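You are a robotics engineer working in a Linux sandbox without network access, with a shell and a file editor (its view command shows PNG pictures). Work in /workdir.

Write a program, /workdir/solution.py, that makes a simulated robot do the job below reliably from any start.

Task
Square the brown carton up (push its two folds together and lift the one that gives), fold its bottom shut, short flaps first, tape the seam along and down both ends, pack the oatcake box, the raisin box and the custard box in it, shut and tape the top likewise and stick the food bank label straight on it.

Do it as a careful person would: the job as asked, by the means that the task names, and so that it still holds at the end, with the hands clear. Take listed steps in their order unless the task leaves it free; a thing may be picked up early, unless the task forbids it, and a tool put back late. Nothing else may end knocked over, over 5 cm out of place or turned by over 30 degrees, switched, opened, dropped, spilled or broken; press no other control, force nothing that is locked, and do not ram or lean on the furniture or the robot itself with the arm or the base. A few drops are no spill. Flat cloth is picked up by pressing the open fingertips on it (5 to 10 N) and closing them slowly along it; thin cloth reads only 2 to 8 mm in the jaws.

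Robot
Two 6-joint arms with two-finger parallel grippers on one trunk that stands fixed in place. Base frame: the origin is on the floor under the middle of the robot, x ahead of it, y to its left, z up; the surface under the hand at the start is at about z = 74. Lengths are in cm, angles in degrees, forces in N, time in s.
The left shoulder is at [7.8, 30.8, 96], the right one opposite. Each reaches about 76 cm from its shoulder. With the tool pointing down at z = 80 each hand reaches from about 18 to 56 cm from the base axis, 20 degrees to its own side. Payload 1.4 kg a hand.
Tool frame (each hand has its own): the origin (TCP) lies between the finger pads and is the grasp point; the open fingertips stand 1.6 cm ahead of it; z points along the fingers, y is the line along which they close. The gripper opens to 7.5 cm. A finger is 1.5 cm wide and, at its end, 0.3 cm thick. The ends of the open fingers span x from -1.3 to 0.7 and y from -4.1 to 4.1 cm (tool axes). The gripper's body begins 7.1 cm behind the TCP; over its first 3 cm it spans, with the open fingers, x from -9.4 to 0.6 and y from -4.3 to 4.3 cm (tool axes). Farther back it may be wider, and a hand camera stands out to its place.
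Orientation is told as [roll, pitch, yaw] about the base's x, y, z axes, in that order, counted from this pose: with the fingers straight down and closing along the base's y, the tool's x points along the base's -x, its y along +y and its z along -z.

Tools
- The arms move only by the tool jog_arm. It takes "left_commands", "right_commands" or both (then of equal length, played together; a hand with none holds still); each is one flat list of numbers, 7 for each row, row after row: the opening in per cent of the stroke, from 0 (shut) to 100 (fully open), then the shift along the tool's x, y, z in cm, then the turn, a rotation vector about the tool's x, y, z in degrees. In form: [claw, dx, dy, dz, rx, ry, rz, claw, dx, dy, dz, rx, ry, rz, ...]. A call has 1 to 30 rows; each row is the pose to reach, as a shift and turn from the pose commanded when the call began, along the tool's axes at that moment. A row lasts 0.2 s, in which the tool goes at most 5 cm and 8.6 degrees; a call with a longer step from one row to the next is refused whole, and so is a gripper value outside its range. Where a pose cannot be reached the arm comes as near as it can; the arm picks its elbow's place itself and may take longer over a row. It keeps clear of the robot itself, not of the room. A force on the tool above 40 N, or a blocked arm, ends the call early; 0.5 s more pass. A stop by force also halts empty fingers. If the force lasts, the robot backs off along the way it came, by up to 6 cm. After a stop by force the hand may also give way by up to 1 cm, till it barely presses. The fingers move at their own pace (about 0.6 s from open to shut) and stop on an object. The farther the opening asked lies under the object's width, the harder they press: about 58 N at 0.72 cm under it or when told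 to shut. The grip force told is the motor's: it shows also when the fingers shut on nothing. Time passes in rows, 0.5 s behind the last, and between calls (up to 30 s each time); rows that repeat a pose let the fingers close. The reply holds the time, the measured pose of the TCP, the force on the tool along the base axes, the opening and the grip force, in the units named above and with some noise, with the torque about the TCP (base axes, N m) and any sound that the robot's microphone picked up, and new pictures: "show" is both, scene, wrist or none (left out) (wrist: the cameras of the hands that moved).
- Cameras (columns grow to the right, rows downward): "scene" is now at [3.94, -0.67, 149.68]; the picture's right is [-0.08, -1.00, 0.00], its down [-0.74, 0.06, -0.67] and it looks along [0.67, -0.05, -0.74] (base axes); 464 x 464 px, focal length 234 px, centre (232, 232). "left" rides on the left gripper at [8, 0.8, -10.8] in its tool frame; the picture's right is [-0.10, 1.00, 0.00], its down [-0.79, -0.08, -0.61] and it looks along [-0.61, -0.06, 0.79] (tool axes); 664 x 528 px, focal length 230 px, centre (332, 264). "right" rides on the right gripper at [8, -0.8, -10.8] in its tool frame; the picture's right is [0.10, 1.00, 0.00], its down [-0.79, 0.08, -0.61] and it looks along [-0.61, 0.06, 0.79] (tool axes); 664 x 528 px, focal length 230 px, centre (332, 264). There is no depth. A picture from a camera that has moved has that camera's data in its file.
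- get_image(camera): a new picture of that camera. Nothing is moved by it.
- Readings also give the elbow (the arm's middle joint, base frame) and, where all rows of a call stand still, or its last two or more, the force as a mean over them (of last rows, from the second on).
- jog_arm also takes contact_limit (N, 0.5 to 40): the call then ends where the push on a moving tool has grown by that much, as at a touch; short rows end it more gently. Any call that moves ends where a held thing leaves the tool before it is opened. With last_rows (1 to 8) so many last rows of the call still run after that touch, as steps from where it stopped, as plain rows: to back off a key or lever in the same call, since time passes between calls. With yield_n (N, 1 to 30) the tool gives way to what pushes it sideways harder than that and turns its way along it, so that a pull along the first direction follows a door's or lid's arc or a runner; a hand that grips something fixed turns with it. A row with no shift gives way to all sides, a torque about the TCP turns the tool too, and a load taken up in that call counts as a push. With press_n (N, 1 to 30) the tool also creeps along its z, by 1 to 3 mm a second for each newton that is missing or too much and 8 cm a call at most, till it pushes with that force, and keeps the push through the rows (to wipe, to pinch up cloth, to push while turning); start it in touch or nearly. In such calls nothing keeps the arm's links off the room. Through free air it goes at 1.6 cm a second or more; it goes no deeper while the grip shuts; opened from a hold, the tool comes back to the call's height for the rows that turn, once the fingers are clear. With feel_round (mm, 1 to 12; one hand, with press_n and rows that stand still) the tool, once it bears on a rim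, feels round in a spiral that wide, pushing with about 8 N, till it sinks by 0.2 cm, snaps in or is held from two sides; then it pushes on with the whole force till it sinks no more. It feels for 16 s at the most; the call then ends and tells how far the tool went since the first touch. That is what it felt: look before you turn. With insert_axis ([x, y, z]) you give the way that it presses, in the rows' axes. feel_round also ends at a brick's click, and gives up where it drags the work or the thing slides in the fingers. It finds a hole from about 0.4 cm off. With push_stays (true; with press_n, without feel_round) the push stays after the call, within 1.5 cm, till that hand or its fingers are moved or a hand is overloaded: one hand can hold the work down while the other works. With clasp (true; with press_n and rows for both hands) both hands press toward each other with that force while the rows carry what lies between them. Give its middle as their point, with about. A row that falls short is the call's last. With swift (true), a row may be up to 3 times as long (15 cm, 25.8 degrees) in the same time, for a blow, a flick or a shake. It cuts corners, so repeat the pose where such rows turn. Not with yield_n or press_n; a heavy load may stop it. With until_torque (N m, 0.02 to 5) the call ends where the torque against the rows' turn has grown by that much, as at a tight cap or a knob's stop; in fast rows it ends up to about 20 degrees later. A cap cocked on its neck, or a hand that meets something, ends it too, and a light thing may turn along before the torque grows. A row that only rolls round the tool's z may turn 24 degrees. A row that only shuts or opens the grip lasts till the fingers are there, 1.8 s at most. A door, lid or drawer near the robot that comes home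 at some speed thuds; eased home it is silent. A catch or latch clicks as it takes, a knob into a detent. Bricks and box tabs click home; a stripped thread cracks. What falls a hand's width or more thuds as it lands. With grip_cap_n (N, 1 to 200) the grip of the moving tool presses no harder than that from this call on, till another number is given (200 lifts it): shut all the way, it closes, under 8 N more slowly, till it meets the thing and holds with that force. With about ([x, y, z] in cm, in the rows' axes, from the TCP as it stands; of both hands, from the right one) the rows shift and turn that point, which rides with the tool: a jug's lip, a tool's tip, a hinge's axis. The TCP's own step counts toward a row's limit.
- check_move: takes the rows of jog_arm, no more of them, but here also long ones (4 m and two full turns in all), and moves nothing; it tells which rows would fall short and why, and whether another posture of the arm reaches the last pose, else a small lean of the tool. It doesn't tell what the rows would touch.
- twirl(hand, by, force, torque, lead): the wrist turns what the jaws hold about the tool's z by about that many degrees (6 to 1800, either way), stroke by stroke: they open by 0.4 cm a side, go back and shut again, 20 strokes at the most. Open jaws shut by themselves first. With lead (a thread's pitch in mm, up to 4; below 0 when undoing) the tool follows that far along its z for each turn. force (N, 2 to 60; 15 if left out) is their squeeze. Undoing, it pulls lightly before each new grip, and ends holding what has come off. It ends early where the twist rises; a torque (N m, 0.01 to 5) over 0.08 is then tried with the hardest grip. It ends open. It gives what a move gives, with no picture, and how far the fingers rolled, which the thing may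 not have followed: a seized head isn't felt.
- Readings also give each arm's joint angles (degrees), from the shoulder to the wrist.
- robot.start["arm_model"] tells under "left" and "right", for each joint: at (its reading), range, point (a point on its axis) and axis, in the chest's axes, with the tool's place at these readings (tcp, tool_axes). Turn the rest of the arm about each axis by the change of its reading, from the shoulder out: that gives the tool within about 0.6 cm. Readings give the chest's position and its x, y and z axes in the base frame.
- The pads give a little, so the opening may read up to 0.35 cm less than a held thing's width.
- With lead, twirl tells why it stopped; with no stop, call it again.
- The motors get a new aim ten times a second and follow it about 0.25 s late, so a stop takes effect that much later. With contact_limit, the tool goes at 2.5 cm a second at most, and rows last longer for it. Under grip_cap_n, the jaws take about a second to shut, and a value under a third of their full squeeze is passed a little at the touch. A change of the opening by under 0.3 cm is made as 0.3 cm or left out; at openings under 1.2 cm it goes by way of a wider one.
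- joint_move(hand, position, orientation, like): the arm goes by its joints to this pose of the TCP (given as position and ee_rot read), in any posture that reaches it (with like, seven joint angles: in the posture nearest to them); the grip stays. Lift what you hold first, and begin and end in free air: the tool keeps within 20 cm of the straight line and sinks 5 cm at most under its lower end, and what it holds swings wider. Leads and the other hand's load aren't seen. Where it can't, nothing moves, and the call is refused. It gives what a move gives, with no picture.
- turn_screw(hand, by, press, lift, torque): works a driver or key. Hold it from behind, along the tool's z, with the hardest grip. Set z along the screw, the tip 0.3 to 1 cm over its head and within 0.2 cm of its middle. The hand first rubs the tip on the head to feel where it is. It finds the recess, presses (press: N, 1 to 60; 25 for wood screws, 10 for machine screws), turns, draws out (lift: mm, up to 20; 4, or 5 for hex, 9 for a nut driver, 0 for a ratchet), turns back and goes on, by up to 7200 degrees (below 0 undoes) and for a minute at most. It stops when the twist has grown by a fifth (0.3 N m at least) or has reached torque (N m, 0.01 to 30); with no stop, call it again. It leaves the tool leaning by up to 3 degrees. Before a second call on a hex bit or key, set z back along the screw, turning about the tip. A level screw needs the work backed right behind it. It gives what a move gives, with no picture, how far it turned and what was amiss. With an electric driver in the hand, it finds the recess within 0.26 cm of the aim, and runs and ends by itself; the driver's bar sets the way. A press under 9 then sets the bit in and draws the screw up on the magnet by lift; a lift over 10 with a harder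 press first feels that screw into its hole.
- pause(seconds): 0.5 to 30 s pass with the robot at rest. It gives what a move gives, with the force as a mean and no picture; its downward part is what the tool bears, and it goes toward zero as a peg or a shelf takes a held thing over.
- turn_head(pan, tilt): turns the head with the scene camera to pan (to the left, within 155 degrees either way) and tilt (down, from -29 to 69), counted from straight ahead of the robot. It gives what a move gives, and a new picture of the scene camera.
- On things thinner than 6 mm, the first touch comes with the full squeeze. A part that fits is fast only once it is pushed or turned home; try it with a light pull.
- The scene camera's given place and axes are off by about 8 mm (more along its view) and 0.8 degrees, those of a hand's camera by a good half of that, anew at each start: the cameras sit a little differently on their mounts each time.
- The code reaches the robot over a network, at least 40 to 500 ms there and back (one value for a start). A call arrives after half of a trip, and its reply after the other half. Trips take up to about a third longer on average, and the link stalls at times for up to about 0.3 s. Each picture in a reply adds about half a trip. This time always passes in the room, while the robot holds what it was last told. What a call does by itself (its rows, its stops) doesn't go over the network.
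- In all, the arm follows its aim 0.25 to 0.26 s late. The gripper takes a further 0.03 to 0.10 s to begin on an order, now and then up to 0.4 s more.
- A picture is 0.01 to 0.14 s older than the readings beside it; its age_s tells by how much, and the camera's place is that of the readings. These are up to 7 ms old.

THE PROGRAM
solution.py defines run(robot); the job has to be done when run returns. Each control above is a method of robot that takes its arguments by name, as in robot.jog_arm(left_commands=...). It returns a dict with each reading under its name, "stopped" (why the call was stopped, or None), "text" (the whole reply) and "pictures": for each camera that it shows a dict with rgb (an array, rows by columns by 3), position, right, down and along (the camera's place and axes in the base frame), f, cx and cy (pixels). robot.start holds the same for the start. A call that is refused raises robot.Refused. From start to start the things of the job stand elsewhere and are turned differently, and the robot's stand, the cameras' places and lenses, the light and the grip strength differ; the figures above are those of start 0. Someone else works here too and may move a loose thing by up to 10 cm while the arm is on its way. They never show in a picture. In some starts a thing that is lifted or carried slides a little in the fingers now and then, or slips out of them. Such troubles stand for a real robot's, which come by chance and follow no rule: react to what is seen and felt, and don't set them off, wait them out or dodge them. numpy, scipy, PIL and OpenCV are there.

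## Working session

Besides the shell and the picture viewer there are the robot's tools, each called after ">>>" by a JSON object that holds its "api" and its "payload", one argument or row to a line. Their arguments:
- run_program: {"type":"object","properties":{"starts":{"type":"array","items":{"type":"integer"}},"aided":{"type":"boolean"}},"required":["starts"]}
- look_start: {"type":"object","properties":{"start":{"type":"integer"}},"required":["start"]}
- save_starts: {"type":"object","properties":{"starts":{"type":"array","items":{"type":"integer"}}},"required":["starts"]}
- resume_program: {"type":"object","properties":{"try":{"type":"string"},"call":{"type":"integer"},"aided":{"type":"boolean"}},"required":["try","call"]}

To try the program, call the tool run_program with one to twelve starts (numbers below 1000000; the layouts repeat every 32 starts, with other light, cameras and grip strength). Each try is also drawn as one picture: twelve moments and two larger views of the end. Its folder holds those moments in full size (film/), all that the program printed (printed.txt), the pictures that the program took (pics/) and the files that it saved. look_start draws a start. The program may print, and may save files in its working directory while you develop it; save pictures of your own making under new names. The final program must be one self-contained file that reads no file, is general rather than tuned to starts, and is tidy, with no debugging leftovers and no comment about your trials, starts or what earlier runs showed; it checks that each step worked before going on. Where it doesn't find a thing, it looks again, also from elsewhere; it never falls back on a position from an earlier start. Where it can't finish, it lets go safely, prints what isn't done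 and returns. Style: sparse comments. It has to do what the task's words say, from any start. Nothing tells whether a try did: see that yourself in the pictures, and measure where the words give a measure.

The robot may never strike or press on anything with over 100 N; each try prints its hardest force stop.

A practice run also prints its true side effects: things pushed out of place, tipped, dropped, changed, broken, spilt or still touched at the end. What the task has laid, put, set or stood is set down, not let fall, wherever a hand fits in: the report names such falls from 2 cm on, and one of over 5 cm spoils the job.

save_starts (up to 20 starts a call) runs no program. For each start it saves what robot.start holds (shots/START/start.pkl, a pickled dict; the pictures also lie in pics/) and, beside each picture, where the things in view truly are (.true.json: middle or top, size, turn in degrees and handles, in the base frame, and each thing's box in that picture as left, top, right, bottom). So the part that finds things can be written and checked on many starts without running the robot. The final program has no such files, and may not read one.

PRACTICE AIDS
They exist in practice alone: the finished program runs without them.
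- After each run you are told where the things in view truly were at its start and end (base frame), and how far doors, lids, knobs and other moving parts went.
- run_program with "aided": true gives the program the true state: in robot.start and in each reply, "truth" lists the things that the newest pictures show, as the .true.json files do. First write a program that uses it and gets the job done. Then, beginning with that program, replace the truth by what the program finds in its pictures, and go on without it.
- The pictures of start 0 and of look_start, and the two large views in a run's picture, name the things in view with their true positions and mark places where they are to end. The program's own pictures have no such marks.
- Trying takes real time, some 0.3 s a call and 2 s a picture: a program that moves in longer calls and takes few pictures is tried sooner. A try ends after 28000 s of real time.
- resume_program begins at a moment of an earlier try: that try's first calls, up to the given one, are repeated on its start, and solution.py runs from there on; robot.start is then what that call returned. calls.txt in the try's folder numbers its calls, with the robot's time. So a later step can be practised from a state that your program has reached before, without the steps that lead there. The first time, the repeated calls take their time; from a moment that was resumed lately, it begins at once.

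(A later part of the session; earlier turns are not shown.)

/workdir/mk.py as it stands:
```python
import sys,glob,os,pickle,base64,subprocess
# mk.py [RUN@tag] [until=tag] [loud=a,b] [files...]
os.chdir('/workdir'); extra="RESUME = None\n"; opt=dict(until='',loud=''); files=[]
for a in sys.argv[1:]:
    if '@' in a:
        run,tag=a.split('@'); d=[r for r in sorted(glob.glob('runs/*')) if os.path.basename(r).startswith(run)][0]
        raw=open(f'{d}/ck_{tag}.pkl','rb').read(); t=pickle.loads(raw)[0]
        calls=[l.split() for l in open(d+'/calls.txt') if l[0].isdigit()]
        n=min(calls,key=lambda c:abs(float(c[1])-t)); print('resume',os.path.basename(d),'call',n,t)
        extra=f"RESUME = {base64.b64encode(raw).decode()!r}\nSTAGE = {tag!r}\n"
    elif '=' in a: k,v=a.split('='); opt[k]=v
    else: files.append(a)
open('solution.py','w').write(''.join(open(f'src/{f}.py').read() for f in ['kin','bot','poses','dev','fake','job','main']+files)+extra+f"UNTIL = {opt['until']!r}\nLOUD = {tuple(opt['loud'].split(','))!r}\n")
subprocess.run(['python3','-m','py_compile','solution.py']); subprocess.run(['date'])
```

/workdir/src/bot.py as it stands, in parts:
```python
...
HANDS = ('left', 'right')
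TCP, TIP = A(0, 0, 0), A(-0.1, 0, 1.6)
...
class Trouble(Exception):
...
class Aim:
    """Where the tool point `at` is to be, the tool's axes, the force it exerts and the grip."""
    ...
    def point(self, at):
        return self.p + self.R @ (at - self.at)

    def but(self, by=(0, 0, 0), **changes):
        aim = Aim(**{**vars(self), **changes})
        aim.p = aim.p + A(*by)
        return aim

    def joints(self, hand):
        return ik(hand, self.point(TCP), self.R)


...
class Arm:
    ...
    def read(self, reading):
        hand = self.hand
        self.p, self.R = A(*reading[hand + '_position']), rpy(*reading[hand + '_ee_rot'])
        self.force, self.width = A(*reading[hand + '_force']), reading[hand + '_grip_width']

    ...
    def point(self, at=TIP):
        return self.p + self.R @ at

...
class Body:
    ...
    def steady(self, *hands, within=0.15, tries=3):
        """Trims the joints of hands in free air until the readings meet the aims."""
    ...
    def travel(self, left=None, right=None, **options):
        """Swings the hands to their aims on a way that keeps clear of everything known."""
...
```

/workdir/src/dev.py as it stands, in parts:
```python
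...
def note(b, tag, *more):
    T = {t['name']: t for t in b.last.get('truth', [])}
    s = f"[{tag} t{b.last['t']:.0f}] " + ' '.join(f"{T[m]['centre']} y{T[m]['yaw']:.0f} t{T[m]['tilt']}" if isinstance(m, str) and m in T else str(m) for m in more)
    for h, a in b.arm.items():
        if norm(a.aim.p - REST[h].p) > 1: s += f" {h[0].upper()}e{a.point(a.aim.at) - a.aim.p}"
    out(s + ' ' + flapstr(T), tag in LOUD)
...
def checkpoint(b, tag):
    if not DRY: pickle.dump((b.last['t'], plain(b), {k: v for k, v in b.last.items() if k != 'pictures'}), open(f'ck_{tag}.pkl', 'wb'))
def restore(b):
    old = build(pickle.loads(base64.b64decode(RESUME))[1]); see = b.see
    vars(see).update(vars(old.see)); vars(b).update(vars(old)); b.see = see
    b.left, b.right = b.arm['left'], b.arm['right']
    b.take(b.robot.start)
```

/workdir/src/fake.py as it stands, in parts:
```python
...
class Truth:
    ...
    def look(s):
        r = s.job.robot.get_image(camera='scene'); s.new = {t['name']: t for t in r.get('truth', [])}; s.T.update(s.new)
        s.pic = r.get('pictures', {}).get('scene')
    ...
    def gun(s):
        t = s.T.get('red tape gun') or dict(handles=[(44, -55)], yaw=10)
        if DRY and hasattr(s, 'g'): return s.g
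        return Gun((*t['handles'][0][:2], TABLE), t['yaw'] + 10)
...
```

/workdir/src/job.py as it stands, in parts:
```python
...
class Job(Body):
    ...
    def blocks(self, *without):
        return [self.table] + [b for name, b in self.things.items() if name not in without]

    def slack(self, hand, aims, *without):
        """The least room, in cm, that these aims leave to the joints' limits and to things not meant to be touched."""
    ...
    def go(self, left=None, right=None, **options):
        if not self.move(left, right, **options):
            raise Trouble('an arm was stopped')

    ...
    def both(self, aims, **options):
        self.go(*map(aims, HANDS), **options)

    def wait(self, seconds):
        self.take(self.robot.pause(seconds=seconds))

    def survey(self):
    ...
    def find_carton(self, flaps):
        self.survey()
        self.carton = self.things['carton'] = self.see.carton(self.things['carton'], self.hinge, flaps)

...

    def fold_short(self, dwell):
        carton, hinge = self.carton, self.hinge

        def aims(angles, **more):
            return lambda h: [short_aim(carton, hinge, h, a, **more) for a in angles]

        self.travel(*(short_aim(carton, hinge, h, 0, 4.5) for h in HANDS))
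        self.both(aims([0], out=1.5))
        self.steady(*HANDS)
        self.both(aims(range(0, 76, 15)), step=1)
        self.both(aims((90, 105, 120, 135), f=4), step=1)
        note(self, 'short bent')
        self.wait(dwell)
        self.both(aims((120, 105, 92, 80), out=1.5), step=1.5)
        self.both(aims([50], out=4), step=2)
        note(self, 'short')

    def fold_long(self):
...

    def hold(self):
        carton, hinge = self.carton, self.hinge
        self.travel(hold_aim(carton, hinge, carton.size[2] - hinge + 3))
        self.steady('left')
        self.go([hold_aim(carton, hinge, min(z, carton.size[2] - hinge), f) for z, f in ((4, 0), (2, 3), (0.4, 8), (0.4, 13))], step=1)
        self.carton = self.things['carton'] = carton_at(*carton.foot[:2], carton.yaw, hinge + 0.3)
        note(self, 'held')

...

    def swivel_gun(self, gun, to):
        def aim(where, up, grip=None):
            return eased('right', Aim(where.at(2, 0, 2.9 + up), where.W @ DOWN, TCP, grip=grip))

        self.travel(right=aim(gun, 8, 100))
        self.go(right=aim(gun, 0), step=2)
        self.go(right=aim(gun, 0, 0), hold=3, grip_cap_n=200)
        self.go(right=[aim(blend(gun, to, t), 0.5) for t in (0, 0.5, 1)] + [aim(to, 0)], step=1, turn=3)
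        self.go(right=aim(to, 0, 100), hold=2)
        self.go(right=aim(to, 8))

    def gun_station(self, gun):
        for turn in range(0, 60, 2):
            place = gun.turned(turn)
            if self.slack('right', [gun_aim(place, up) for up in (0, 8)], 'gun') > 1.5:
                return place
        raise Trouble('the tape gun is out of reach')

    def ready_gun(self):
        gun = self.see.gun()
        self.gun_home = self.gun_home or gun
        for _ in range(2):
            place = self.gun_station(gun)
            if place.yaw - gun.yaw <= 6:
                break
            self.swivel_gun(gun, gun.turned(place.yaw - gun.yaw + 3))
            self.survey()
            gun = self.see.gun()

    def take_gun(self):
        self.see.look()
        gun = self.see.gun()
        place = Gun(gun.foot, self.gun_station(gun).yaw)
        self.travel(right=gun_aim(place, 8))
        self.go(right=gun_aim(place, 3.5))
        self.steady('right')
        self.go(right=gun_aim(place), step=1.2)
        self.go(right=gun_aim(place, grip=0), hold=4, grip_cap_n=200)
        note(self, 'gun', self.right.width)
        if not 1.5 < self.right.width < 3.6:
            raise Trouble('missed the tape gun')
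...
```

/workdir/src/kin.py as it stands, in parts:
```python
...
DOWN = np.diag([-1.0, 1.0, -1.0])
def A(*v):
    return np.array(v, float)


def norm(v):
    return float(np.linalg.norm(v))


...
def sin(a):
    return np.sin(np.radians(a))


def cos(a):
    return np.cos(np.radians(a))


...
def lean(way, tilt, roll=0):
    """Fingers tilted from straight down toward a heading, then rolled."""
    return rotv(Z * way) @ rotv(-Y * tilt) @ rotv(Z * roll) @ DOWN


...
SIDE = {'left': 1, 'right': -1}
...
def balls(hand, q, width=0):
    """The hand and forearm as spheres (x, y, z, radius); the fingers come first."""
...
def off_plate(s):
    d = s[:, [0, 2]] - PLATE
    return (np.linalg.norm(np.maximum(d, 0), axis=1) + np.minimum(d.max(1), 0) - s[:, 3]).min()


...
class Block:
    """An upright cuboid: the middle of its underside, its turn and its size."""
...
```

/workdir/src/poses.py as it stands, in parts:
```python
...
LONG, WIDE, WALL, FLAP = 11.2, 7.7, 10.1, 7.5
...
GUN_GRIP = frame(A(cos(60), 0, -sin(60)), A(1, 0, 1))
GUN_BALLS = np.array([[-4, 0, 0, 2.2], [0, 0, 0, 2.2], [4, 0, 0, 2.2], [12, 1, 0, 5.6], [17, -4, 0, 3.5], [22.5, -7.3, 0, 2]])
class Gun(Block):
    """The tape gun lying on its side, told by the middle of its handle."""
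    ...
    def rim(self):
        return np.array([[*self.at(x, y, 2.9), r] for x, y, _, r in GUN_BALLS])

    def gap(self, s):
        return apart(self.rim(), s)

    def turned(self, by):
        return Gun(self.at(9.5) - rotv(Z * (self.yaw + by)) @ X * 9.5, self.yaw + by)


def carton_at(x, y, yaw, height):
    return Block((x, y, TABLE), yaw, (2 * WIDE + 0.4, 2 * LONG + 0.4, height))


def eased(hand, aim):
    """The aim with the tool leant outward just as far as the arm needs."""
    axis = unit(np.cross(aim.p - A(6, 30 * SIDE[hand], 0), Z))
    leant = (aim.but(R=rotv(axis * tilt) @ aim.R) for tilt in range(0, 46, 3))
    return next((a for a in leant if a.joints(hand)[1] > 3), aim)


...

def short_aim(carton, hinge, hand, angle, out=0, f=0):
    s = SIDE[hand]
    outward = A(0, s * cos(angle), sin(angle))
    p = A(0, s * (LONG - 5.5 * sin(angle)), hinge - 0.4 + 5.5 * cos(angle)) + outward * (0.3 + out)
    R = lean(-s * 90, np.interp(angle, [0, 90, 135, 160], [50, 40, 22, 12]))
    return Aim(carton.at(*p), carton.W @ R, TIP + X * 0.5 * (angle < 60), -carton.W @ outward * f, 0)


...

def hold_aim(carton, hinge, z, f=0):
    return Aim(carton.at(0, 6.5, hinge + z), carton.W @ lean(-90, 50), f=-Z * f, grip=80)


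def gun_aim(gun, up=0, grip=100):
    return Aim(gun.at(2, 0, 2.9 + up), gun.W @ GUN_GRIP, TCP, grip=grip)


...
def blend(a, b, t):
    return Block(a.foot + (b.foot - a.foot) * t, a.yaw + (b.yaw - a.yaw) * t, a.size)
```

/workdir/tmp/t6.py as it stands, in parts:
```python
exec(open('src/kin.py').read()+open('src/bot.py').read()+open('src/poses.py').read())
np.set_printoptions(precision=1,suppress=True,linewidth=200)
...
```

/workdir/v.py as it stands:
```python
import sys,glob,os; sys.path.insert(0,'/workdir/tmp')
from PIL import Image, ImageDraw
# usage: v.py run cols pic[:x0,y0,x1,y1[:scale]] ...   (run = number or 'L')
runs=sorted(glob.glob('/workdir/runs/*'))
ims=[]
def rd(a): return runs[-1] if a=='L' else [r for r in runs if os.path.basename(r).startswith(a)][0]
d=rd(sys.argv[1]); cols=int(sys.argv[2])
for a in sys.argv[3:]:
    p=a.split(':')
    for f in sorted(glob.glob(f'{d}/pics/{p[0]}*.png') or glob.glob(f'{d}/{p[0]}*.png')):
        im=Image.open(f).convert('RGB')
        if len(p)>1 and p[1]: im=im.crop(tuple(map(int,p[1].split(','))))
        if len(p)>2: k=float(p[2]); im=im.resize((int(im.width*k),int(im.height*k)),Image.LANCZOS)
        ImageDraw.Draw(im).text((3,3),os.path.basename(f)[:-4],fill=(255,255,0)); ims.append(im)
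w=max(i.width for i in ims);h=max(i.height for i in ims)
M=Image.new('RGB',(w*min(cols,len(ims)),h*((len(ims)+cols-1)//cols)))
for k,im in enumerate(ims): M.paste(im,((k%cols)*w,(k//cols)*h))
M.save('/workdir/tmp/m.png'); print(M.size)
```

>>> {"api": "resume_program", "payload": {
  "try": "060_start27",
  "call": 67,
  "aided": true
}}

```text
start 27: the program ran to its end; ended at 267 s after 56 calls; force stops 0; side effects: wj carton left bottom is still touched; wj carton back bottom is still touched; wj carton front bottom is still touched; picture: runs/063_start27/film.png
truly, at the start (base frame, cm): brown carton middle [43.8, -4.0, 74.2], turned -91.0 degrees; oatcake box middle [36.5, 20.0, 76.0], turned -87.0 degrees; brown carton inside top [39.3, -3.9, 81.8], turned -91.0 degrees; raisin box middle [46.7, 25.9, 75.8], turned 72.0 degrees; custard box middle [58.1, 17.8, 76.1], turned 4.0 degrees; food bank label middle [69.0, 10.0, 81.5], turned -90.0 degrees; brown carton front bottom flap middle [34.9, -3.8, 74.2], turned to 0.0 degrees (shut 90.0, open 0.0); brown carton left bottom flap middle [35.3, -0.3, 74.8], turned to 0.0 degrees (shut 90.0, open 0.0); brown carton back bottom flap middle [34.7, -18.8, 75.1], turned to 0.0 degrees (shut 90.0, open 0.0); brown carton left wall middle [43.8, -0.4, 74.8], turned to 2.0 degrees (shut 90.0, open 0.0); brown carton back wall middle [43.6, -18.9, 75.1], turned to 178.0 degrees (shut 90.0, open 0.0); brown carton front top flap middle [52.6, -4.1, 74.2], turned to 0.0 degrees (shut 90.0, open 0.0); brown carton left top flap middle [52.3, -0.5, 74.8], turned to 0.0 degrees (shut 90.0, open 0.0); brown carton back top flap middle [52.5, -19.1, 75.1], turned to 0.0 degrees (shut 90.0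, open 0.0); red tape gun middle [53.4, -39.6, 76.9], turned 10.0 degrees
truly, at the end (base frame, cm): brown carton middle [40.3, 0.4, 86.6], turned -101.0 degrees; oatcake box middle [40.2, 38.5, 76.0], turned -89.0 degrees; brown carton inside top [47.8, -1.1, 91.1], turned -101.0 degrees; raisin box middle [31.3, 40.6, 75.8], turned 91.0 degrees; custard box middle [52.2, 42.6, 76.1], turned 0.0 degrees; brown carton left bottom flap middle [49.2, 6.4, 89.4], turned to 120.1 degrees (shut 90.0, open 0.0); brown carton front bottom flap middle [40.0, 0.4, 95.5], turned to -3.7 degrees (shut 90.0, open 0.0); brown carton back bottom flap middle [52.9, -2.6, 94.6], turned to 39.5 degrees (shut 90.0, open 0.0); brown carton back wall middle [55.2, -3.1, 86.6], turned to 92.0 degrees (shut 90.0, open 0.0); brown carton right bottom flap middle [46.5, -8.6, 91.4], turned to 88.2 degrees (shut 90.0, open 0.0); brown carton front top flap middle [40.2, 0.4, 77.8], turned to -0.8 degrees (shut 90.0, open 0.0); brown carton back top flap middle [54.8, -3.0, 77.8], turned to 6.0 degrees (shut 90.0, open 0.0); brown carton right wall middle [45.6, -12.3, 86.6], turned to 87.9 degrees (shut 90.0, open 0.0); brown carton right top flap middle [45.6, -12.3, 78.1], turned to 0.0 degrees (shut 90.0, open 0.0); label feeder middle [71.6, 10.0, 77.7], turned -90.0 degrees; red tape gun middle [52.7, -39.9, 76.9], turned 68.0 degrees
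truly, parts that move: brown carton front bottom flap turns from 90 (shut) to 0 (open) degrees: 0 at the start, -3.7 to 14.9 on the way, -3.7 at the end; brown carton left bottom flap turns from 90 (shut) to 0 (open) degrees: 0 at the start, 0 to 143.7 on the way, 120.1 at the end; brown carton back bottom flap turns from 90 (shut) to 0 (open) degrees: 0 at the start, -10.4 to 42.1 on the way, 39.5 at the end; brown carton left wall turns from 90 (shut) to 0 (open) degrees: 2 at the start, 2 to 91.9 on the way, 87.9 at the end; brown carton back wall turns from 90 (shut) to 0 (open) degrees: 178 at the start, 87.4 to 178 on the way, 92 at the end; brown carton front top flap turns from 90 (shut) to 0 (open) degrees: 0 at the start, -0.9 to 5.4 on the way, -0.8 at the end; brown carton left top flap turns from 90 (shut) to 0 (open) degrees: 0 at the start, 0 to 0 on the way, 0 at the end; brown carton back top flap turns from 90 (shut) to 0 (open) degrees: 0 at the start, -0.6 to 6 on the way, 6 at the end
[pinched t149] 0.33 Re[-0.1 -0.1 -0.3] bbf=-10 ftf=5
[stood t155] Re[1.4 0.3 1.8] bbf=7 ftf=3
   carton [40.3  0.  86.6] -3 up 1.0 
upend 163.9
[short t192] Le[0.1 0. -0.2] Re[-0.  0. -0.3] ftf=2 lbf=87 lw=91 rbf=86
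   carton [46.3 -1.1 86.6] 172 up -1.0 
fold1 227.2
[held t266] Le[-0.3 0.9 -1.9] bbf=40 btf=6 fbf=-4 lbf=120 rbf=88
TROUBLE tape1 the tape gun is out of reach 266.3
```

```bash
cd /workdir && cat runs/063*/full.txt | sed -n 3,20p; grep -n "long" src/exp1[0-9].py src/exp2[0-9].py | head; python3 v.py L 4 'film/0[6-9]:170,60,470,300' 'film/1:170,60,470,300'
```

```text
[short bent t176] Le[0.1 0.2 0. ] Re[-0.2 -0.3 -0.1] ftf=2 lbf=144 lw=91 rbf=143
[short t192] Le[0.1 0. -0.2] Re[-0.  0. -0.3] ftf=2 lbf=87 lw=91 rbf=86
[long t202] 8 -0.3 -0.6 Le[0.3 0.1 0.1] Re[-0.5 -0.1 -0.7] bbf=11 fbf=11 lbf=87 lw=91 rbf=86
[long t203] 16 0.2 0.2 Le[-0.3 0.1 -0.5] Re[0.4 -0.2 -0.6] bbf=12 fbf=12 lbf=87 lw=92 rbf=86
[long t204] 28 0.5 1.1 Le[-1.2 0.3 -1.2] Re[1.4 -0.4 -0.3] bbf=16 fbf=15 lbf=87 lw=92 rbf=86
[long t205] 42 -0.0 0.6 Le[-2.2 1. -2.6] Re[1.4 -0.6 -0.6] bbf=42 btf=3 fbf=9 lbf=87 lw=91 rbf=86
[long t206] 58 -1.8 -4.7 Le[-1.2 1.4 -2.9] Re[-3.3 -1. -3.5] bbf=35 btf=2 lbf=87 lw=90 rbf=90
[long t208] 74 -1.3 -2.3 Le[-0.9 0.6 -1.7] Re[-1.2 -0.5 -2.1] bbf=35 btf=2 lbf=87 lw=88 rbf=91
[long t208] 90 -1.7 -1.5 Le[-1.  0.7 -1.7] Re[-0.5 -0.5 -1.5] bbf=35 btf=2 lbf=87 lw=88 rbf=99
[held t266] Le[-0.3 0.9 -1.9] bbf=40 btf=6 fbf=-4 lbf=120 rbf=88
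(1200, 480)
```

View /workdir/tmp/m.png

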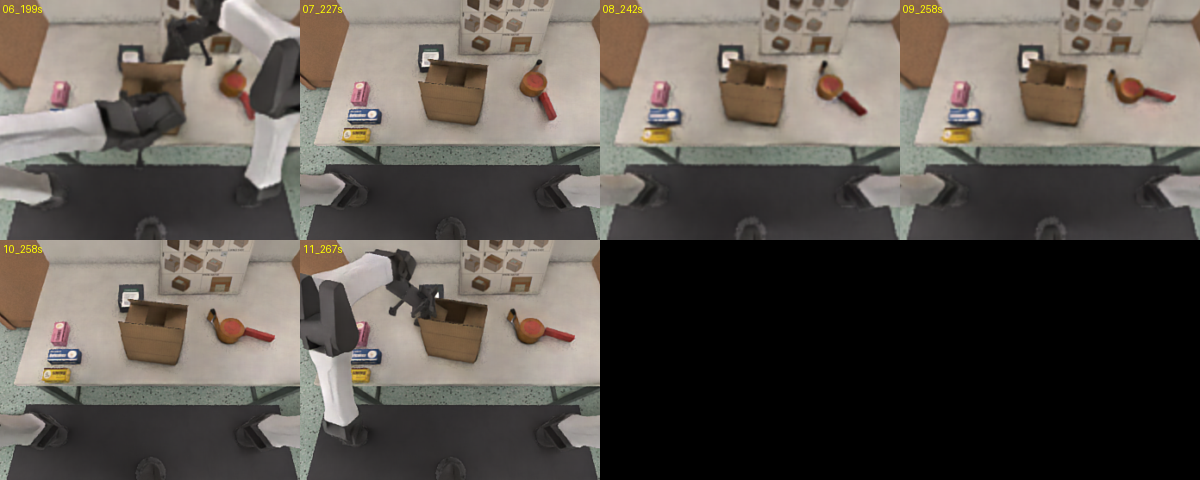

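```bash
cd /workdir && cat > src/x1.py <<'E'

def run(robot):
    b = Job(robot); restore(b); carton, hinge = b.carton, b.hinge
    def aims(angles, **more):
        return lambda h: [short_aim(carton, hinge, h, min(a, top[h]), **more) for a in angles]
    top = dict(left=150, right=135)
    b.travel(*(short_aim(carton, hinge, h, 0, 4.5) for h in HANDS))
    b.both(aims([0], out=1.5)); b.steady(*HANDS); b.both(aims(range(0, 76, 15)), step=1)
    for dwell in (6, 12, 20):
        b.both(aims((90, 105, 120, 135, 150), f=4), step=1); note(b, 'x', 'bent')
        b.wait(dwell)
        b.both(aims((135, 120, 105, 92, 80), out=1.5), step=1.5); b.both(aims([50], out=4), step=2); note(b, 'x', 'rest')
        if dwell == 20: b.wait(20); note(b, 'x', 'later')
        else: b.both(aims([75], out=1), step=2)
    checkpoint(b, 'short')
    b.fold_long(); b.find_carton(53); checkpoint(b, 'fold1')
E
python3 mk.py 063@upend loud=x,long x1
```

```text
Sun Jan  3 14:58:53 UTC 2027
resume 063_start27 call ['77', '163.9', 's', 'jog_arm'] 163.9
```

>>> {"api": "resume_program", "payload": {
  "try": "063_start27",
  "call": 77,
  "aided": true
}}

```text
start 27: the program ran to its end; ended at 293 s after 38 calls; force stops 0; side effects: none; picture: runs/064_start27/film.png
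truly, at the start (base frame, cm): brown carton middle [43.8, -4.0, 74.2], turned -91.0 degrees; oatcake box middle [36.5, 20.0, 76.0], turned -87.0 degrees; brown carton inside top [39.3, -3.9, 81.8], turned -91.0 degrees; raisin box middle [46.7, 25.9, 75.8], turned 72.0 degrees; custard box middle [58.1, 17.8, 76.1], turned 4.0 degrees; food bank label middle [69.0, 10.0, 81.5], turned -90.0 degrees; brown carton front bottom flap middle [34.9, -3.8, 74.2], turned to 0.0 degrees (shut 90.0, open 0.0); brown carton left bottom flap middle [35.3, -0.3, 74.8], turned to 0.0 degrees (shut 90.0, open 0.0); brown carton back bottom flap middle [34.7, -18.8, 75.1], turned to 0.0 degrees (shut 90.0, open 0.0); brown carton left wall middle [43.8, -0.4, 74.8], turned to 2.0 degrees (shut 90.0, open 0.0); brown carton back wall middle [43.6, -18.9, 75.1], turned to 178.0 degrees (shut 90.0, open 0.0); brown carton front top flap middle [52.6, -4.1, 74.2], turned to 0.0 degrees (shut 90.0, open 0.0); brown carton left top flap middle [52.3, -0.5, 74.8], turned to 0.0 degrees (shut 90.0, open 0.0); brown carton back top flap middle [52.5, -19.1, 75.1], turned to 0.0 degrees (shut 90.0, open 0.0); red tape gun middle [53.4, -39.6, 76.9], turned 10.0 degrees
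truly, at the end (base frame, cm): brown carton middle [38.7, -0.4, 86.6], turned -99.0 degrees; oatcake box middle [40.2, 38.5, 76.0], turned -89.0 degrees; brown carton inside top [46.2, -1.5, 91.1], turned -99.0 degrees; raisin box middle [31.3, 40.6, 75.8], turned 91.0 degrees; custard box middle [52.2, 42.6, 76.1], turned 0.0 degrees; food bank label middle [69.0, 10.0, 81.5], turned -90.0 degrees
truly, parts that move: brown carton front bottom flap turns from 90 (shut) to 0 (open) degrees: 0 at the start, 0 to 14.8 on the way, 1.4 at the end; brown carton left bottom flap turns from 90 (shut) to 0 (open) degrees: 0 at the start, 0 to 0 on the way, 0 at the end; brown carton back bottom flap turns from 90 (shut) to 0 (open) degrees: 0 at the start, -10.4 to 46.9 on the way, 32.4 at the end; brown carton left wall turns from 90 (shut) to 0 (open) degrees: 2 at the start, 2 to 2 on the way, 2 at the end; brown carton back wall turns from 90 (shut) to 0 (open) degrees: 178 at the start, 87.4 to 178 on the way, 91.1 at the end; brown carton front top flap turns from 90 (shut) to 0 (open) degrees: 0 at the start, -0.9 to 5.4 on the way, -0.8 at the end; brown carton left top flap turns from 90 (shut) to 0 (open) degrees: 0 at the start, 0 to 0 on the way, 0 at the end; brown carton back top flap turns from 90 (shut) to 0 (open) degrees: 0 at the start, -0.5 to 3.1 on the way, 1.4 at the end
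[x t178] bent Le[0.  0.4 -0. ] Re[-0.2 -0.3 -0.2] ftf=2 rbf=143
[x t188] rest Le[0. -0. -0.3] Re[-0.1 -0. -0.4] ftf=2 rbf=86
[x t192] bent Le[-0.2 0.7 -0.3] Re[-0.3 -0.7 -0.4] ftf=2 rbf=148
[x t208] rest Le[-0.1 -0. -0.3] Re[-0. -0. -0.3] ftf=2 rbf=90
[x t212] bent Le[-0.2 0.7 -0.2] Re[-0.4 -0.7 -0.4] ftf=2 rbf=149
[x t236] rest Le[0.  0. -0.3] Re[-0.1 -0. -0.4] ftf=2 rbf=91
[x t256] later Le[0.  0. -0.3] Re[-0.2 -0. -0.4] ftf=2 rbf=91
[long t267] 8 -0.2 -0.6 Le[0.2 -0.1 0. ] Re[-0.5 0. -0.6] bbf=12 fbf=10 rbf=91
[long t268] 16 0.1 0.3 Le[-0.3 -0. -0.4] Re[0.4 -0.1 -0.4] bbf=13 fbf=12 rbf=91
[long t269] 28 0.5 1.1 Le[-1.2 0.2 -1.1] Re[1.3 -0.3 -0.1] bbf=17 fbf=15 rbf=91
[long t270] 42 0.0 0.2 Le[-2.1 0.8 -2.4] Re[0.9 -0.4 -0.8] bbf=47 btf=3 fbf=11 rbf=91
[long t271] 58 -1.5 -4.4 Le[-0.7 0.7 -2.3] Re[-3.2 -0.8 -3.2] bbf=32 btf=2 fbf=2 rbf=90
[long t272] 74 -1.3 -2.2 Le[-0.9 0.6 -1.6] Re[-1.2 -0.4 -2. ] bbf=32 btf=2 fbf=2 rbf=91
[long t274] 90 -1.9 -1.4 Le[-1.1 0.7 -1.9] Re[-0.5 -0.4 -1.4] bbf=32 rbf=98
   carton [46.3 -1.6 86.6] 171 up -1.0
```

```bash
cd /workdir && for d in $(grep -lE "fbf=(8|9)[0-9]|front bottom.*(8|9)[0-9]" runs/0[0-5]*/printed.txt); do echo $d; done; grep -n "91" src/exp*.py | head
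```

```text
runs/003_start2/printed.txt
runs/047_start27/printed.txt
runs/048_start27/printed.txt
runs/049_start27/printed.txt
runs/050_start27/printed.txt
runs/051_start27/printed.txt
runs/052_start27/printed.txt
src/exp16.py:40:    b.move(right=[S(t, 1) for t in (130, 115, 100)] + [S(91, 6)], step=1.5, show='scene'); say(b, 'off')
src/exp19.py:22:    b.move(right=[S(t, 1) for t in (130, 115, 100)] + [S(91, 6)], step=1.5, show='scene'); say(b, 'off')
```

```bash
cd /workdir && cut -c1-260 runs/047*/printed.txt | head -40; sed -n '/^def run/,$p' runs/047*/solution.py | cut -c1-260 | head -50
```

```text
carton [39.  -5.5 91.7] [-2.9 -2.9 -5.1 -5.1]
[near] t195 L[28.9 -3.7 97.8] e[ 0.1 0.1 -0.1] F[-2 -1 2] R[49.1 -6.3 98.2] e[-0. -0.1 0.3] F[-3 0 -1] btf=1 bw=92 lbf=103 lw=88 rbf=102 rw=88 |brown [31.3, -4.8, 86.6] y-93 t90
[(8, 5, 5)] t197 L[32. -3.9 98.1] e[0.3 0. 0.2] F[-6 4 0] R[45.6 -5.9 98. ] e[-0.7 0.1 0.1] F[0 0 0] bbf=10 btf=1 bw=93 fbf=10 lbf=103 lw=87 rbf=102 rw=87 |brown [30.9, -4.6, 86.6] y-94 t90
[(16, 4, 3)] t198 L[32.4 -4.2 97.6] e[-0.2 -0.1 -0.2] F[-7 3 0] R[45.8 -6. 98. ] e[ 0.4 -0.  0.2] F[ 9 -1 3] bbf=11 btf=1 bw=93 fbf=12 lbf=103 lw=87 rbf=102 rw=87 |brown [31.3, -4.3, 86.6] y-95 t90
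[(28, 5, 5)] t199 L[33.2 -4.3 97.1] e[-0.6 -0.2 -0.3] F[-8 2 3] R[45.3 -6. 97.9] e[ 1.2 -0.1 0.5] F[9 0 3] bbf=15 btf=1 bw=93 fbf=20 lbf=103 lw=87 rbf=102 rw=87 |brown [31.4, -4.3, 86.6] y-95 t90
[(42, 5, 8)] t201 L[34.3 -4.4 96.3] e[-0.8 -0.2 -0.3] F[-8 0 6] R[42.3 -5.8 95.9] e[-0.6 -0. -0.8] F[2 0 3] bbf=52 btf=2 bw=93 fbf=32 lbf=103 lw=87 rbf=102 rw=87 |brown [31.5, -4.3, 86.6] y-95 t90
[(58, 6, 5)] t202 L[35.7 -4.5 95.2] e[-0.6 -0.2 -0.2] F[-7 0 7] R[42.2 -5.8 95.4] e[ 0.6 -0.1 0. ] F[ 7 -2 4] bbf=57 btf=4 bw=93 fbf=54 ftf=-2 lbf=103 lw=87 rbf=102 rw=87 |brown [31.7, -4.3, 86.6] y-95 t90
[(74, 7, 6)] t203 L[37. -4.4 93.3] e[-0.2 -0. -0.6] F[-2 4 6] R[40.3 -5.9 93. ] e[-0.5 -0.2 -0.8] F[6 1 4] bbf=83 btf=3 bw=93 fbf=82 ftf=-1 lbf=103 lw=87 rbf=102 rw=87 |brown [31.6, -4.3, 86.6] y-95 t90
[(90, 5, 4)] t204 L[37.6 -4.7 92.6] e[ 0.1 -0.3 0.4] F[-1 0 8] R[40.5 -5.6 92.2] e[ 0. 0. -0.] F[ 0 -1 4] bbf=90 btf=2 bw=93 fbf=91 lbf=103 lw=87 rbf=102 rw=87 |brown [31.5, -4.3, 86.6] y-95 t90
[dwell] t215 L[37.6 -4.7 92.6] e[ 0.1 -0.3 0.4] F[-1 0 8] R[40.5 -5.6 92.2] e[ 0. 0. -0.] F[0 0 5] bbf=90 btf=2 bw=93 fbf=91 lbf=103 lw=87 rbf=102 rw=87 |brown [31.5, -4.3, 86.6] y-95 t90
[back] t217 L[34.3 -4.1 97.1] e[ 0.  0. -0.4] F[ 1 -1 -2] R[43.5 -5.9 97.8] e[-0.2 -0.  0.3] F[-6 0 -1] bbf=53 btf=2 bw=93 fbf=53 lbf=103 lw=87 rbf=102 rw=87 |brown [31.5, -4.3, 86.6] y-95 t90
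[off] t218 L[ 34.4  0.8 102.2] e[ 0.1 -0. -0.3] F[ 0 -4 0] R[ 41.6 -17.9 101.4] e[-0.1 -0. -0.1] F[ 0 0 -1] bbf=53 btf=2 bw=93 fbf=53 lbf=103 lw=87 rbf=102 rw=87 |brown [31.5, -4.3, 86.6] y-95 t90
[4] t223 L[39.6 0.4 96.1] e[ 0.3 -0.1 0.4] F[ 0 -1 3] R[ 41.6 -17.9 101.3] e[-0.1 -0.1 -0.2] F[2 0 1] bbf=54 btf=2 bw=93 fbf=53 lbf=103 lw=87 rbf=102 rw=87 |brown [31.5, -4.3, 86.6] y-95 t90
[2] t224 L[39.7 0.3 94.3] e[ 0.3 -0.2 0.6] F[ 3 -1 7] R[ 41.6 -17.9 101.3] e[-0.1 -0.1 -0.2] F[2 0 0] bbf=69 btf=2 bw=93 fbf=70 lbf=103 lw=87 rbf=102 rw=87 |brown [31.5, -4.3, 86.6] y-95 t90
[0.4] t225 L[39.7 0.4 92.5] e[ 0.3 -0.1 0.4] F[-2 1 10] R[ 41.6 -17.9 101.3] e[-0.1 -0.1 -0.2] F[2 1 0] bbf=88 btf=2 bw=93 fbf=89 lbf=103 lw=87 rbf=102 rw=87 |brown [31.5, -4.3, 86.6] y-95 t90
[0.4] t226 L[39.4 0.4 92.2] e[ 0. -0.1 0.1] F[-4 1 14] R[ 41.6 -17.9 101.3] e[-0.1 -0.1 -0.2] F[3 1 2] bbf=91 btf=2 bw=93 fbf=91 lbf=103 lw=87 rbf=102 rw=87 |brown [31.5, -4.3, 86.6] y-95 t90
def run(robot):
    b = Body(robot)
    restore(b)
    c, W = standing(b)
    N = lambda h, al: W @ A(-SIDE[h] * cos(al), 0, sin(al))
    def L(h, al, out=0, r=6.2, f=0):
        s = -SIDE[h]
        p = A(s * (7.7 - r * sin(al)), 0 if h == 'right' else 1, r * cos(al))
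        return Aim(c + W @ p + N(h, al) * (0.5 + out), W @ (lean(0, 60) if h == 'left' else lean(97, 55)), TIP, f=-N(h, al) * f, grip=100 * (h == 'left'))
    both = lambda als, **k: ([L('left', a, **k) for a in als], [L('right', a, **k) for a in als])
    b.move(b.left.aim.but((0, 4, 6)), b.right.aim.but((0, -4, 4)))
    b.move(*[[m.but(Z * 4) for m in w] for w in both([0], out=2.5)])
    b.move(*both([0], out=2)); b.steady('left', 'right'); say(b, 'near')
    b.move(*both([0]), step=1)
    f = {'left': 5, 'right': 5}
    for al in (8, 16, 28, 42, 58, 74, 90):
        b.move(*[L(h, al, f=f[h]) for h in HANDS], step=1, show='scene'); say(b, (al, round(f['left']), round(f['right'])))
        for h in HANDS:
            f[h] = np.clip(f[h] + 2.5 * (b.arm[h].point() - b.arm[h].aim.p) @ N(h, al), 3, 12)
    b.take(robot.pause(seconds=10)); say(b, 'dwell')
    b.move(*both([75, 60, 45], out=1.5), step=1, show='scene'); say(b, 'back')
    b.move(b.left.aim.but((0, 5, 5)), b.right.aim.but((-2, -12, 4), R=lean(75, 50)), show='scene'); say(b, 'off')
    checkpoint(b, 'creased')
    H = lambda z, f=0: Aim(c + W @ A(0, 6, z), W @ lean(-90, 50), TIP, f=(0, 0, -f), grip=80)
    b.move(H(8)); b.steady('left')
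    for z, f in ((4, 0), (2, 3), (0.4, 8), (0.4, 13)):
        b.move(H(z, f), step=1, show='scene'); say(b, z)
    checkpoint(b, 'held')
RESUME = 'gASVAB4AAAAAAABHQGdgAAAAAAB9lCiMA2FybZR9lCiMBGxlZnSUfZQojAdfX2NsYXNzlIwDQXJtlIwEaGFuZJRoA4wEbG9hZJROjARncmlwlEsAjAFwlIwWbnVtcHkuX2NvcmUubXVsdGlhcnJheZSMDF9yZWNvbnN0cnVjdJSTlIwFbnVtcHmUjAduZGFycmF5lJOUSwCFlEMBYpSHlFKUKEsBSwOFlGgOjAVkdHlwZZSTlIwCZjiUiY
STAGE = 'short'
```

```bash
cd /workdir && python3 - <<'E'
p=open('src/poses.py').read()
a=p.index('def short_aim'); b=p.index('def hold_aim')
p=p[:a]+'''def flap_axes(carton, hand, long, angle):
    """A folding flap's outward normal, and the way from its crease to its edge."""
    out = carton.W @ (-X if long else Y) * SIDE[hand]
    return np.array([out * cos(angle) + Z * sin(angle), Z * cos(angle) - out * sin(angle)])


def flap_aim(carton, hinge, hand, long, angle, out=0, push=(0, 0)):
    s, axes = SIDE[hand], flap_axes(carton, hand, long, angle)
    if long:
        p = carton.at(-s * WIDE, 2 * s - 1, hinge) + A(0.5 + out, 6) @ axes
        R, at = lean(0, np.interp(carton.foot[0], [36, 39], [54, 60])) if s > 0 else lean(91, 57), TIP
    else:
        p = carton.at(0, s * LONG, hinge - 0.4) + A(0.3 + out, 5.5) @ axes
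        R, at = lean(-s * 90, np.interp(angle, [0, 90, 135, 160], [50, 40, 22, 12])), TIP + X * 0.5 * (angle < 60)
    return Aim(p, carton.W @ R, at, -A(*push) @ axes, 100 * (long and s > 0))


'''+p[b:]
open('src/poses.py','w').write(p)
j=open('src/job.py').read()
a=j.index('    def fold_short'); b=j.index('    def hold(self)')
j=j[:a]+'''    def crease(self, long, to):
        """Folds two opposite flaps together, matching each finger's push to how far it lags."""
        carton, hinge = self.carton, self.hinge

        def aim(h, angle, out=0, push=(0, 0)):
            return flap_aim(carton, hinge, h, long, angle, out, push)

        self.travel(*(aim(h, 0, 3) for h in HANDS))
        self.both(lambda h: aim(h, 0, 1.5))
        self.steady(*HANDS)
        self.both(lambda h: aim(h, 0), step=1)
        push, angle = dict.fromkeys(HANDS, A(6.5 if long else 4.5, 0)), 14
        for _ in range(30):
            self.both(lambda h: aim(h, angle, 0, push[h]), step=1)
            lag = {h: flap_axes(carton, h, long, angle) @ (self.arm[h].point(self.arm[h].aim.at) - self.arm[h].aim.p) for h in HANDS}
            note(self, 'crease', angle, *lag.values(), *push.values())
            push = {h: np.clip(push[h] + 1.5 * lag[h], (2, -3), (12, 3)) for h in HANDS}
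            if max(lag[h][0] for h in HANDS) < 0.8 or angle == 90:
                if angle == to:
                    break
                angle = min(angle + (8 if angle < 45 else 15), to)
        self.wait(4)
        self.both(lambda h: [aim(h, a, 1.5) for a in np.linspace(to - 12, to / 2, 5)], step=1.5)

    def fold(self):
        carton, hinge = self.carton, self.hinge
        self.crease(False, 148)
        self.both(lambda h: flap_aim(carton, hinge, h, False, 50, 4), step=2)
        note(self, 'short')
        self.crease(True, 90)
        self.go(self.left.aim.but((0, 3, 4)), self.right.aim.but((-1, -6, 3)))
        self.things['carton'] = carton_at(*carton.foot[:2], carton.yaw, hinge + 4.8)
        self.find_carton(53)

'''+j[b:]
open('src/job.py','w').write(j)
E
python3 - <<'E'
import sys; sys.argv=['x']
exec(open('/workdir/src/kin.py').read()+open('/workdir/src/bot.py').read()+open('/workdir/src/poses.py').read())
np.set_printoptions(precision=0,suppress=True,linewidth=200)
for p in((44.5,-42.9),(34,-53),(34,-41),(45,-57),(40,-58),(34,-59),(44,-48)):
    print(p,A(*[min(gun_aim(Gun((*p,74),y),u).joints('right')[1] for u in(0,8)) for y in range(-10,90,10)]),A(*[min(off_plate(balls('right',gun_aim(Gun((*p,74),y),u).joints('right')[0],7.5)) for u in(0,8)) for y in range(-10,90,10)]))
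E
sed -n '/def ready_gun/,/def return_gun/p' src/job.py | head -5
```

```text
(44.5, -42.9) [-52. -41. -29. -17.  -4.   8.  20.  31.  31.  22.] [14. 14. 14. 15. 16. 18. 19. 20. 21. 21.]
(34, -53) [-26. -14.  -1.  11.  23.  34.  35.  27.  20.  14.] [ 5.  5.  5.  6.  6.  7.  9. 10. 10. 11.]
(34, -41) [-47. -34. -21.  -8.   5.  17.  29.  40.  39.  32.] [ 5.  5.  5.  6.  6.  7.  9. 10. 10. 11.]
(45, -57) [-34. -23. -11.   1.  13.  25.  23.  11.  -6. -43.] [15. 15. 16. 16. 17. 18. 18. 16. 13. 10.]
(40, -58) [-28. -17.  -5.   8.  20.  31.  24.  14.   4.  -8.] [11. 11. 11. 11. 12. 13. 14. 16. 16. 13.]
(34, -59) [-20.  -7.   5.  17.  29.  33.  24.  16.   8.   1.] [ 5.  5.  5.  6.  6.  7.  9. 10. 10. 11.]
(44, -48) [-44. -33. -21.  -9.   3.  15.  27.  32.  22.  13.] [13. 14. 14. 15. 16. 17. 18. 20. 20. 20.]
    def ready_gun(self):
        gun = self.see.gun()
        self.gun_home = self.gun_home or gun
        for _ in range(2):
            place = self.gun_station(gun)
```

```bash
cd /workdir && python3 - <<'E'
p=open('src/poses.py').read()
a=p.index('    def turned(self, by):'); b=p.index('def carton_at')
p=p[:a].rstrip()+'\n\n\n'+p[b:]
p=p.replace('''def gun_aim(''','''def swivel_aim(gun, up=0, grip=None):
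    return eased('right', Aim(gun.at(2, 0, 2.9 + up), gun.W @ DOWN, TCP, grip=grip))


def gun_aim(''')
open('src/poses.py','w').write(p)
j=open('src/job.py').read()
a=j.index('    def swivel_gun'); b=j.index('    def return_gun')
j=j[:a]+'''    def swivel_gun(self, gun, to):
        self.travel(right=swivel_aim(gun, 8, 100))
        self.go(right=swivel_aim(gun), step=2)
        self.go(right=swivel_aim(gun, 0, 0), hold=3, grip_cap_n=200)
        self.go(right=[swivel_aim(blend(gun, to, t), 0.5) for t in (0, 0.5, 1)] + [swivel_aim(to)], step=1, turn=3)
        self.go(right=swivel_aim(to, 0, 100), hold=2)
        self.go(right=swivel_aim(to, 8))
        self.things['gun'] = to
        self.survey()

    def gun_slack(self, gun):
        return self.slack('right', [gun_aim(gun, up) for up in (0, 8)], 'gun')

    def gun_station(self, gun):
        """The nearest place for the gun where the hand can take it the way it tapes with."""
        places = [Gun(gun.foot + (x, y, 0), yaw) for x, y, yaw in product(range(-10, 7, 2), range(-10, 11, 2), range(20, 61, 5))]
        others = self.blocks('gun')[1:] + [Block(self.spot.foot, 0, (40, 54, 10))]
        for place in sorted(places, key=lambda g: norm(g.at(9.5) - gun.at(9.5)) + abs(g.yaw - gun.yaw) / 6):
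            if place.at(-9)[0] > self.edge and self.gun_slack(place) > 3.5 and min(b.gap(place.rim()) for b in others) > 2:
                return place
        raise Trouble('no place to take the tape gun from')

    def ready_gun(self):
        self.gun_home = self.gun_home or self.things['gun']
        for _ in range(2):
            if self.gun_slack(self.things['gun']) < 1:
                self.swivel_gun(self.things['gun'], self.gun_station(self.things['gun']))

    def take_gun(self):
        self.see.look()
        place = self.see.gun()
        self.travel(right=gun_aim(place, 8))
        self.go(right=gun_aim(place, 3.5))
        self.steady('right')
        self.go(right=gun_aim(place), step=1.2)
        self.go(right=gun_aim(place, grip=0), hold=4, grip_cap_n=200)
        note(self, 'gun', self.right.width)
        if not 1.5 < self.right.width < 3.6:
            raise Trouble('missed the tape gun')
        del self.things['gun']
        self.gun_left = place if self.gun_slack(place) > 3 else self.gun_station(place)
        self.right.held = np.column_stack([(GUN_BALLS[:, :3] - 2 * X) @ GUN_GRIP, GUN_BALLS[:, 3]])
        self.right.load = 4.5, GUN_GRIP.T @ X * 8
        self.go(right=gun_aim(place, 10, 0), step=2)

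'''+j[b:]
open('src/job.py','w').write(j)
E
python3 mk.py until=tape2; python3 dry.py 27,2,8,9,20 v; python3 mk.py 063@upend until=turn1 loud=clasp,crease,short,held,gun,wall,up,top,swung
```

```text
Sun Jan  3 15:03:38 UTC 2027
27 end tape2 407.2 cpu 4 [39. -1.] [45.0, -8.0, 0.0, 1.7]
    crease apart l 1.7 [39.  5. 89.] [ 34.  26.  90.  51.  72. -54.]
    crease apart r 1.1 [39. -7. 89.] [ 32.  24.  93.  51.  72. -57.]
2 end tape2 416.9 cpu 13 [39. -1.] [43.0, -4.0, 10.0, 0.8]
    crease apart l 1.7 [39.  5. 89.] [ 34.  26.  90.  51.  72. -54.]
    crease apart r 1.1 [39. -7. 89.] [ 32.  24.  93.  51.  72. -57.]
8 end tape2 433.0 cpu 10 [39. -1.] [42.0, -4.0, -5.0, 0.5]
    pin plate l 0.2 [28.  3. 73.] [ 63.  31. 134.  -8. 106. -38.]
    crease apart l 1.7 [39.  5. 89.] [ 34.  26.  90.  51.  72. -54.]
    crease apart r 1.1 [39. -7. 89.] [ 32.  24.  93.  51.  72. -57.]
9 end tape2 400.7 cpu 4 [39. -1.] [47.0, -20.0, 5.0, 1.5]
    crease apart l 1.7 [39.  5. 89.] [ 34.  26.  90.  51.  72. -54.]
    crease apart r 1.1 [39. -7. 89.] [ 32.  24.  93.  51.  72. -57.]
20 end tape2 428.8 cpu 10 [39. -1.] [45.0, -6.0, 5.0, 1.3]
    crease apart l 1.7 [39.  5. 89.] [ 34.  26.  90.  51.  72. -54.]
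    crease apart r 1.1 [39. -7. 89.] [ 32.  24.  93.  51.  72. -57.]
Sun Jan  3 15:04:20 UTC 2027
resume 063_start27 call ['77', '163.9', 's', 'jog_arm'] 163.9
```

```bash
cd /workdir && sed -i 's/\[0, 90, 135, 160\], \[50, 40, 22, 12\]/[0, 90, 135, 150], [50, 42, 28, 19]/' src/poses.py && python3 mk.py 063@upend until=turn1 loud=clasp,crease,short,held,gun,wall,up,top,swung && python3 dry.py 27 v
```

```text
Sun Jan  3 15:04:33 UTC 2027
resume 063_start27 call ['77', '163.9', 's', 'jog_arm'] 163.9
27 end turn1 354.5 cpu 1 [39. -1.] []
```

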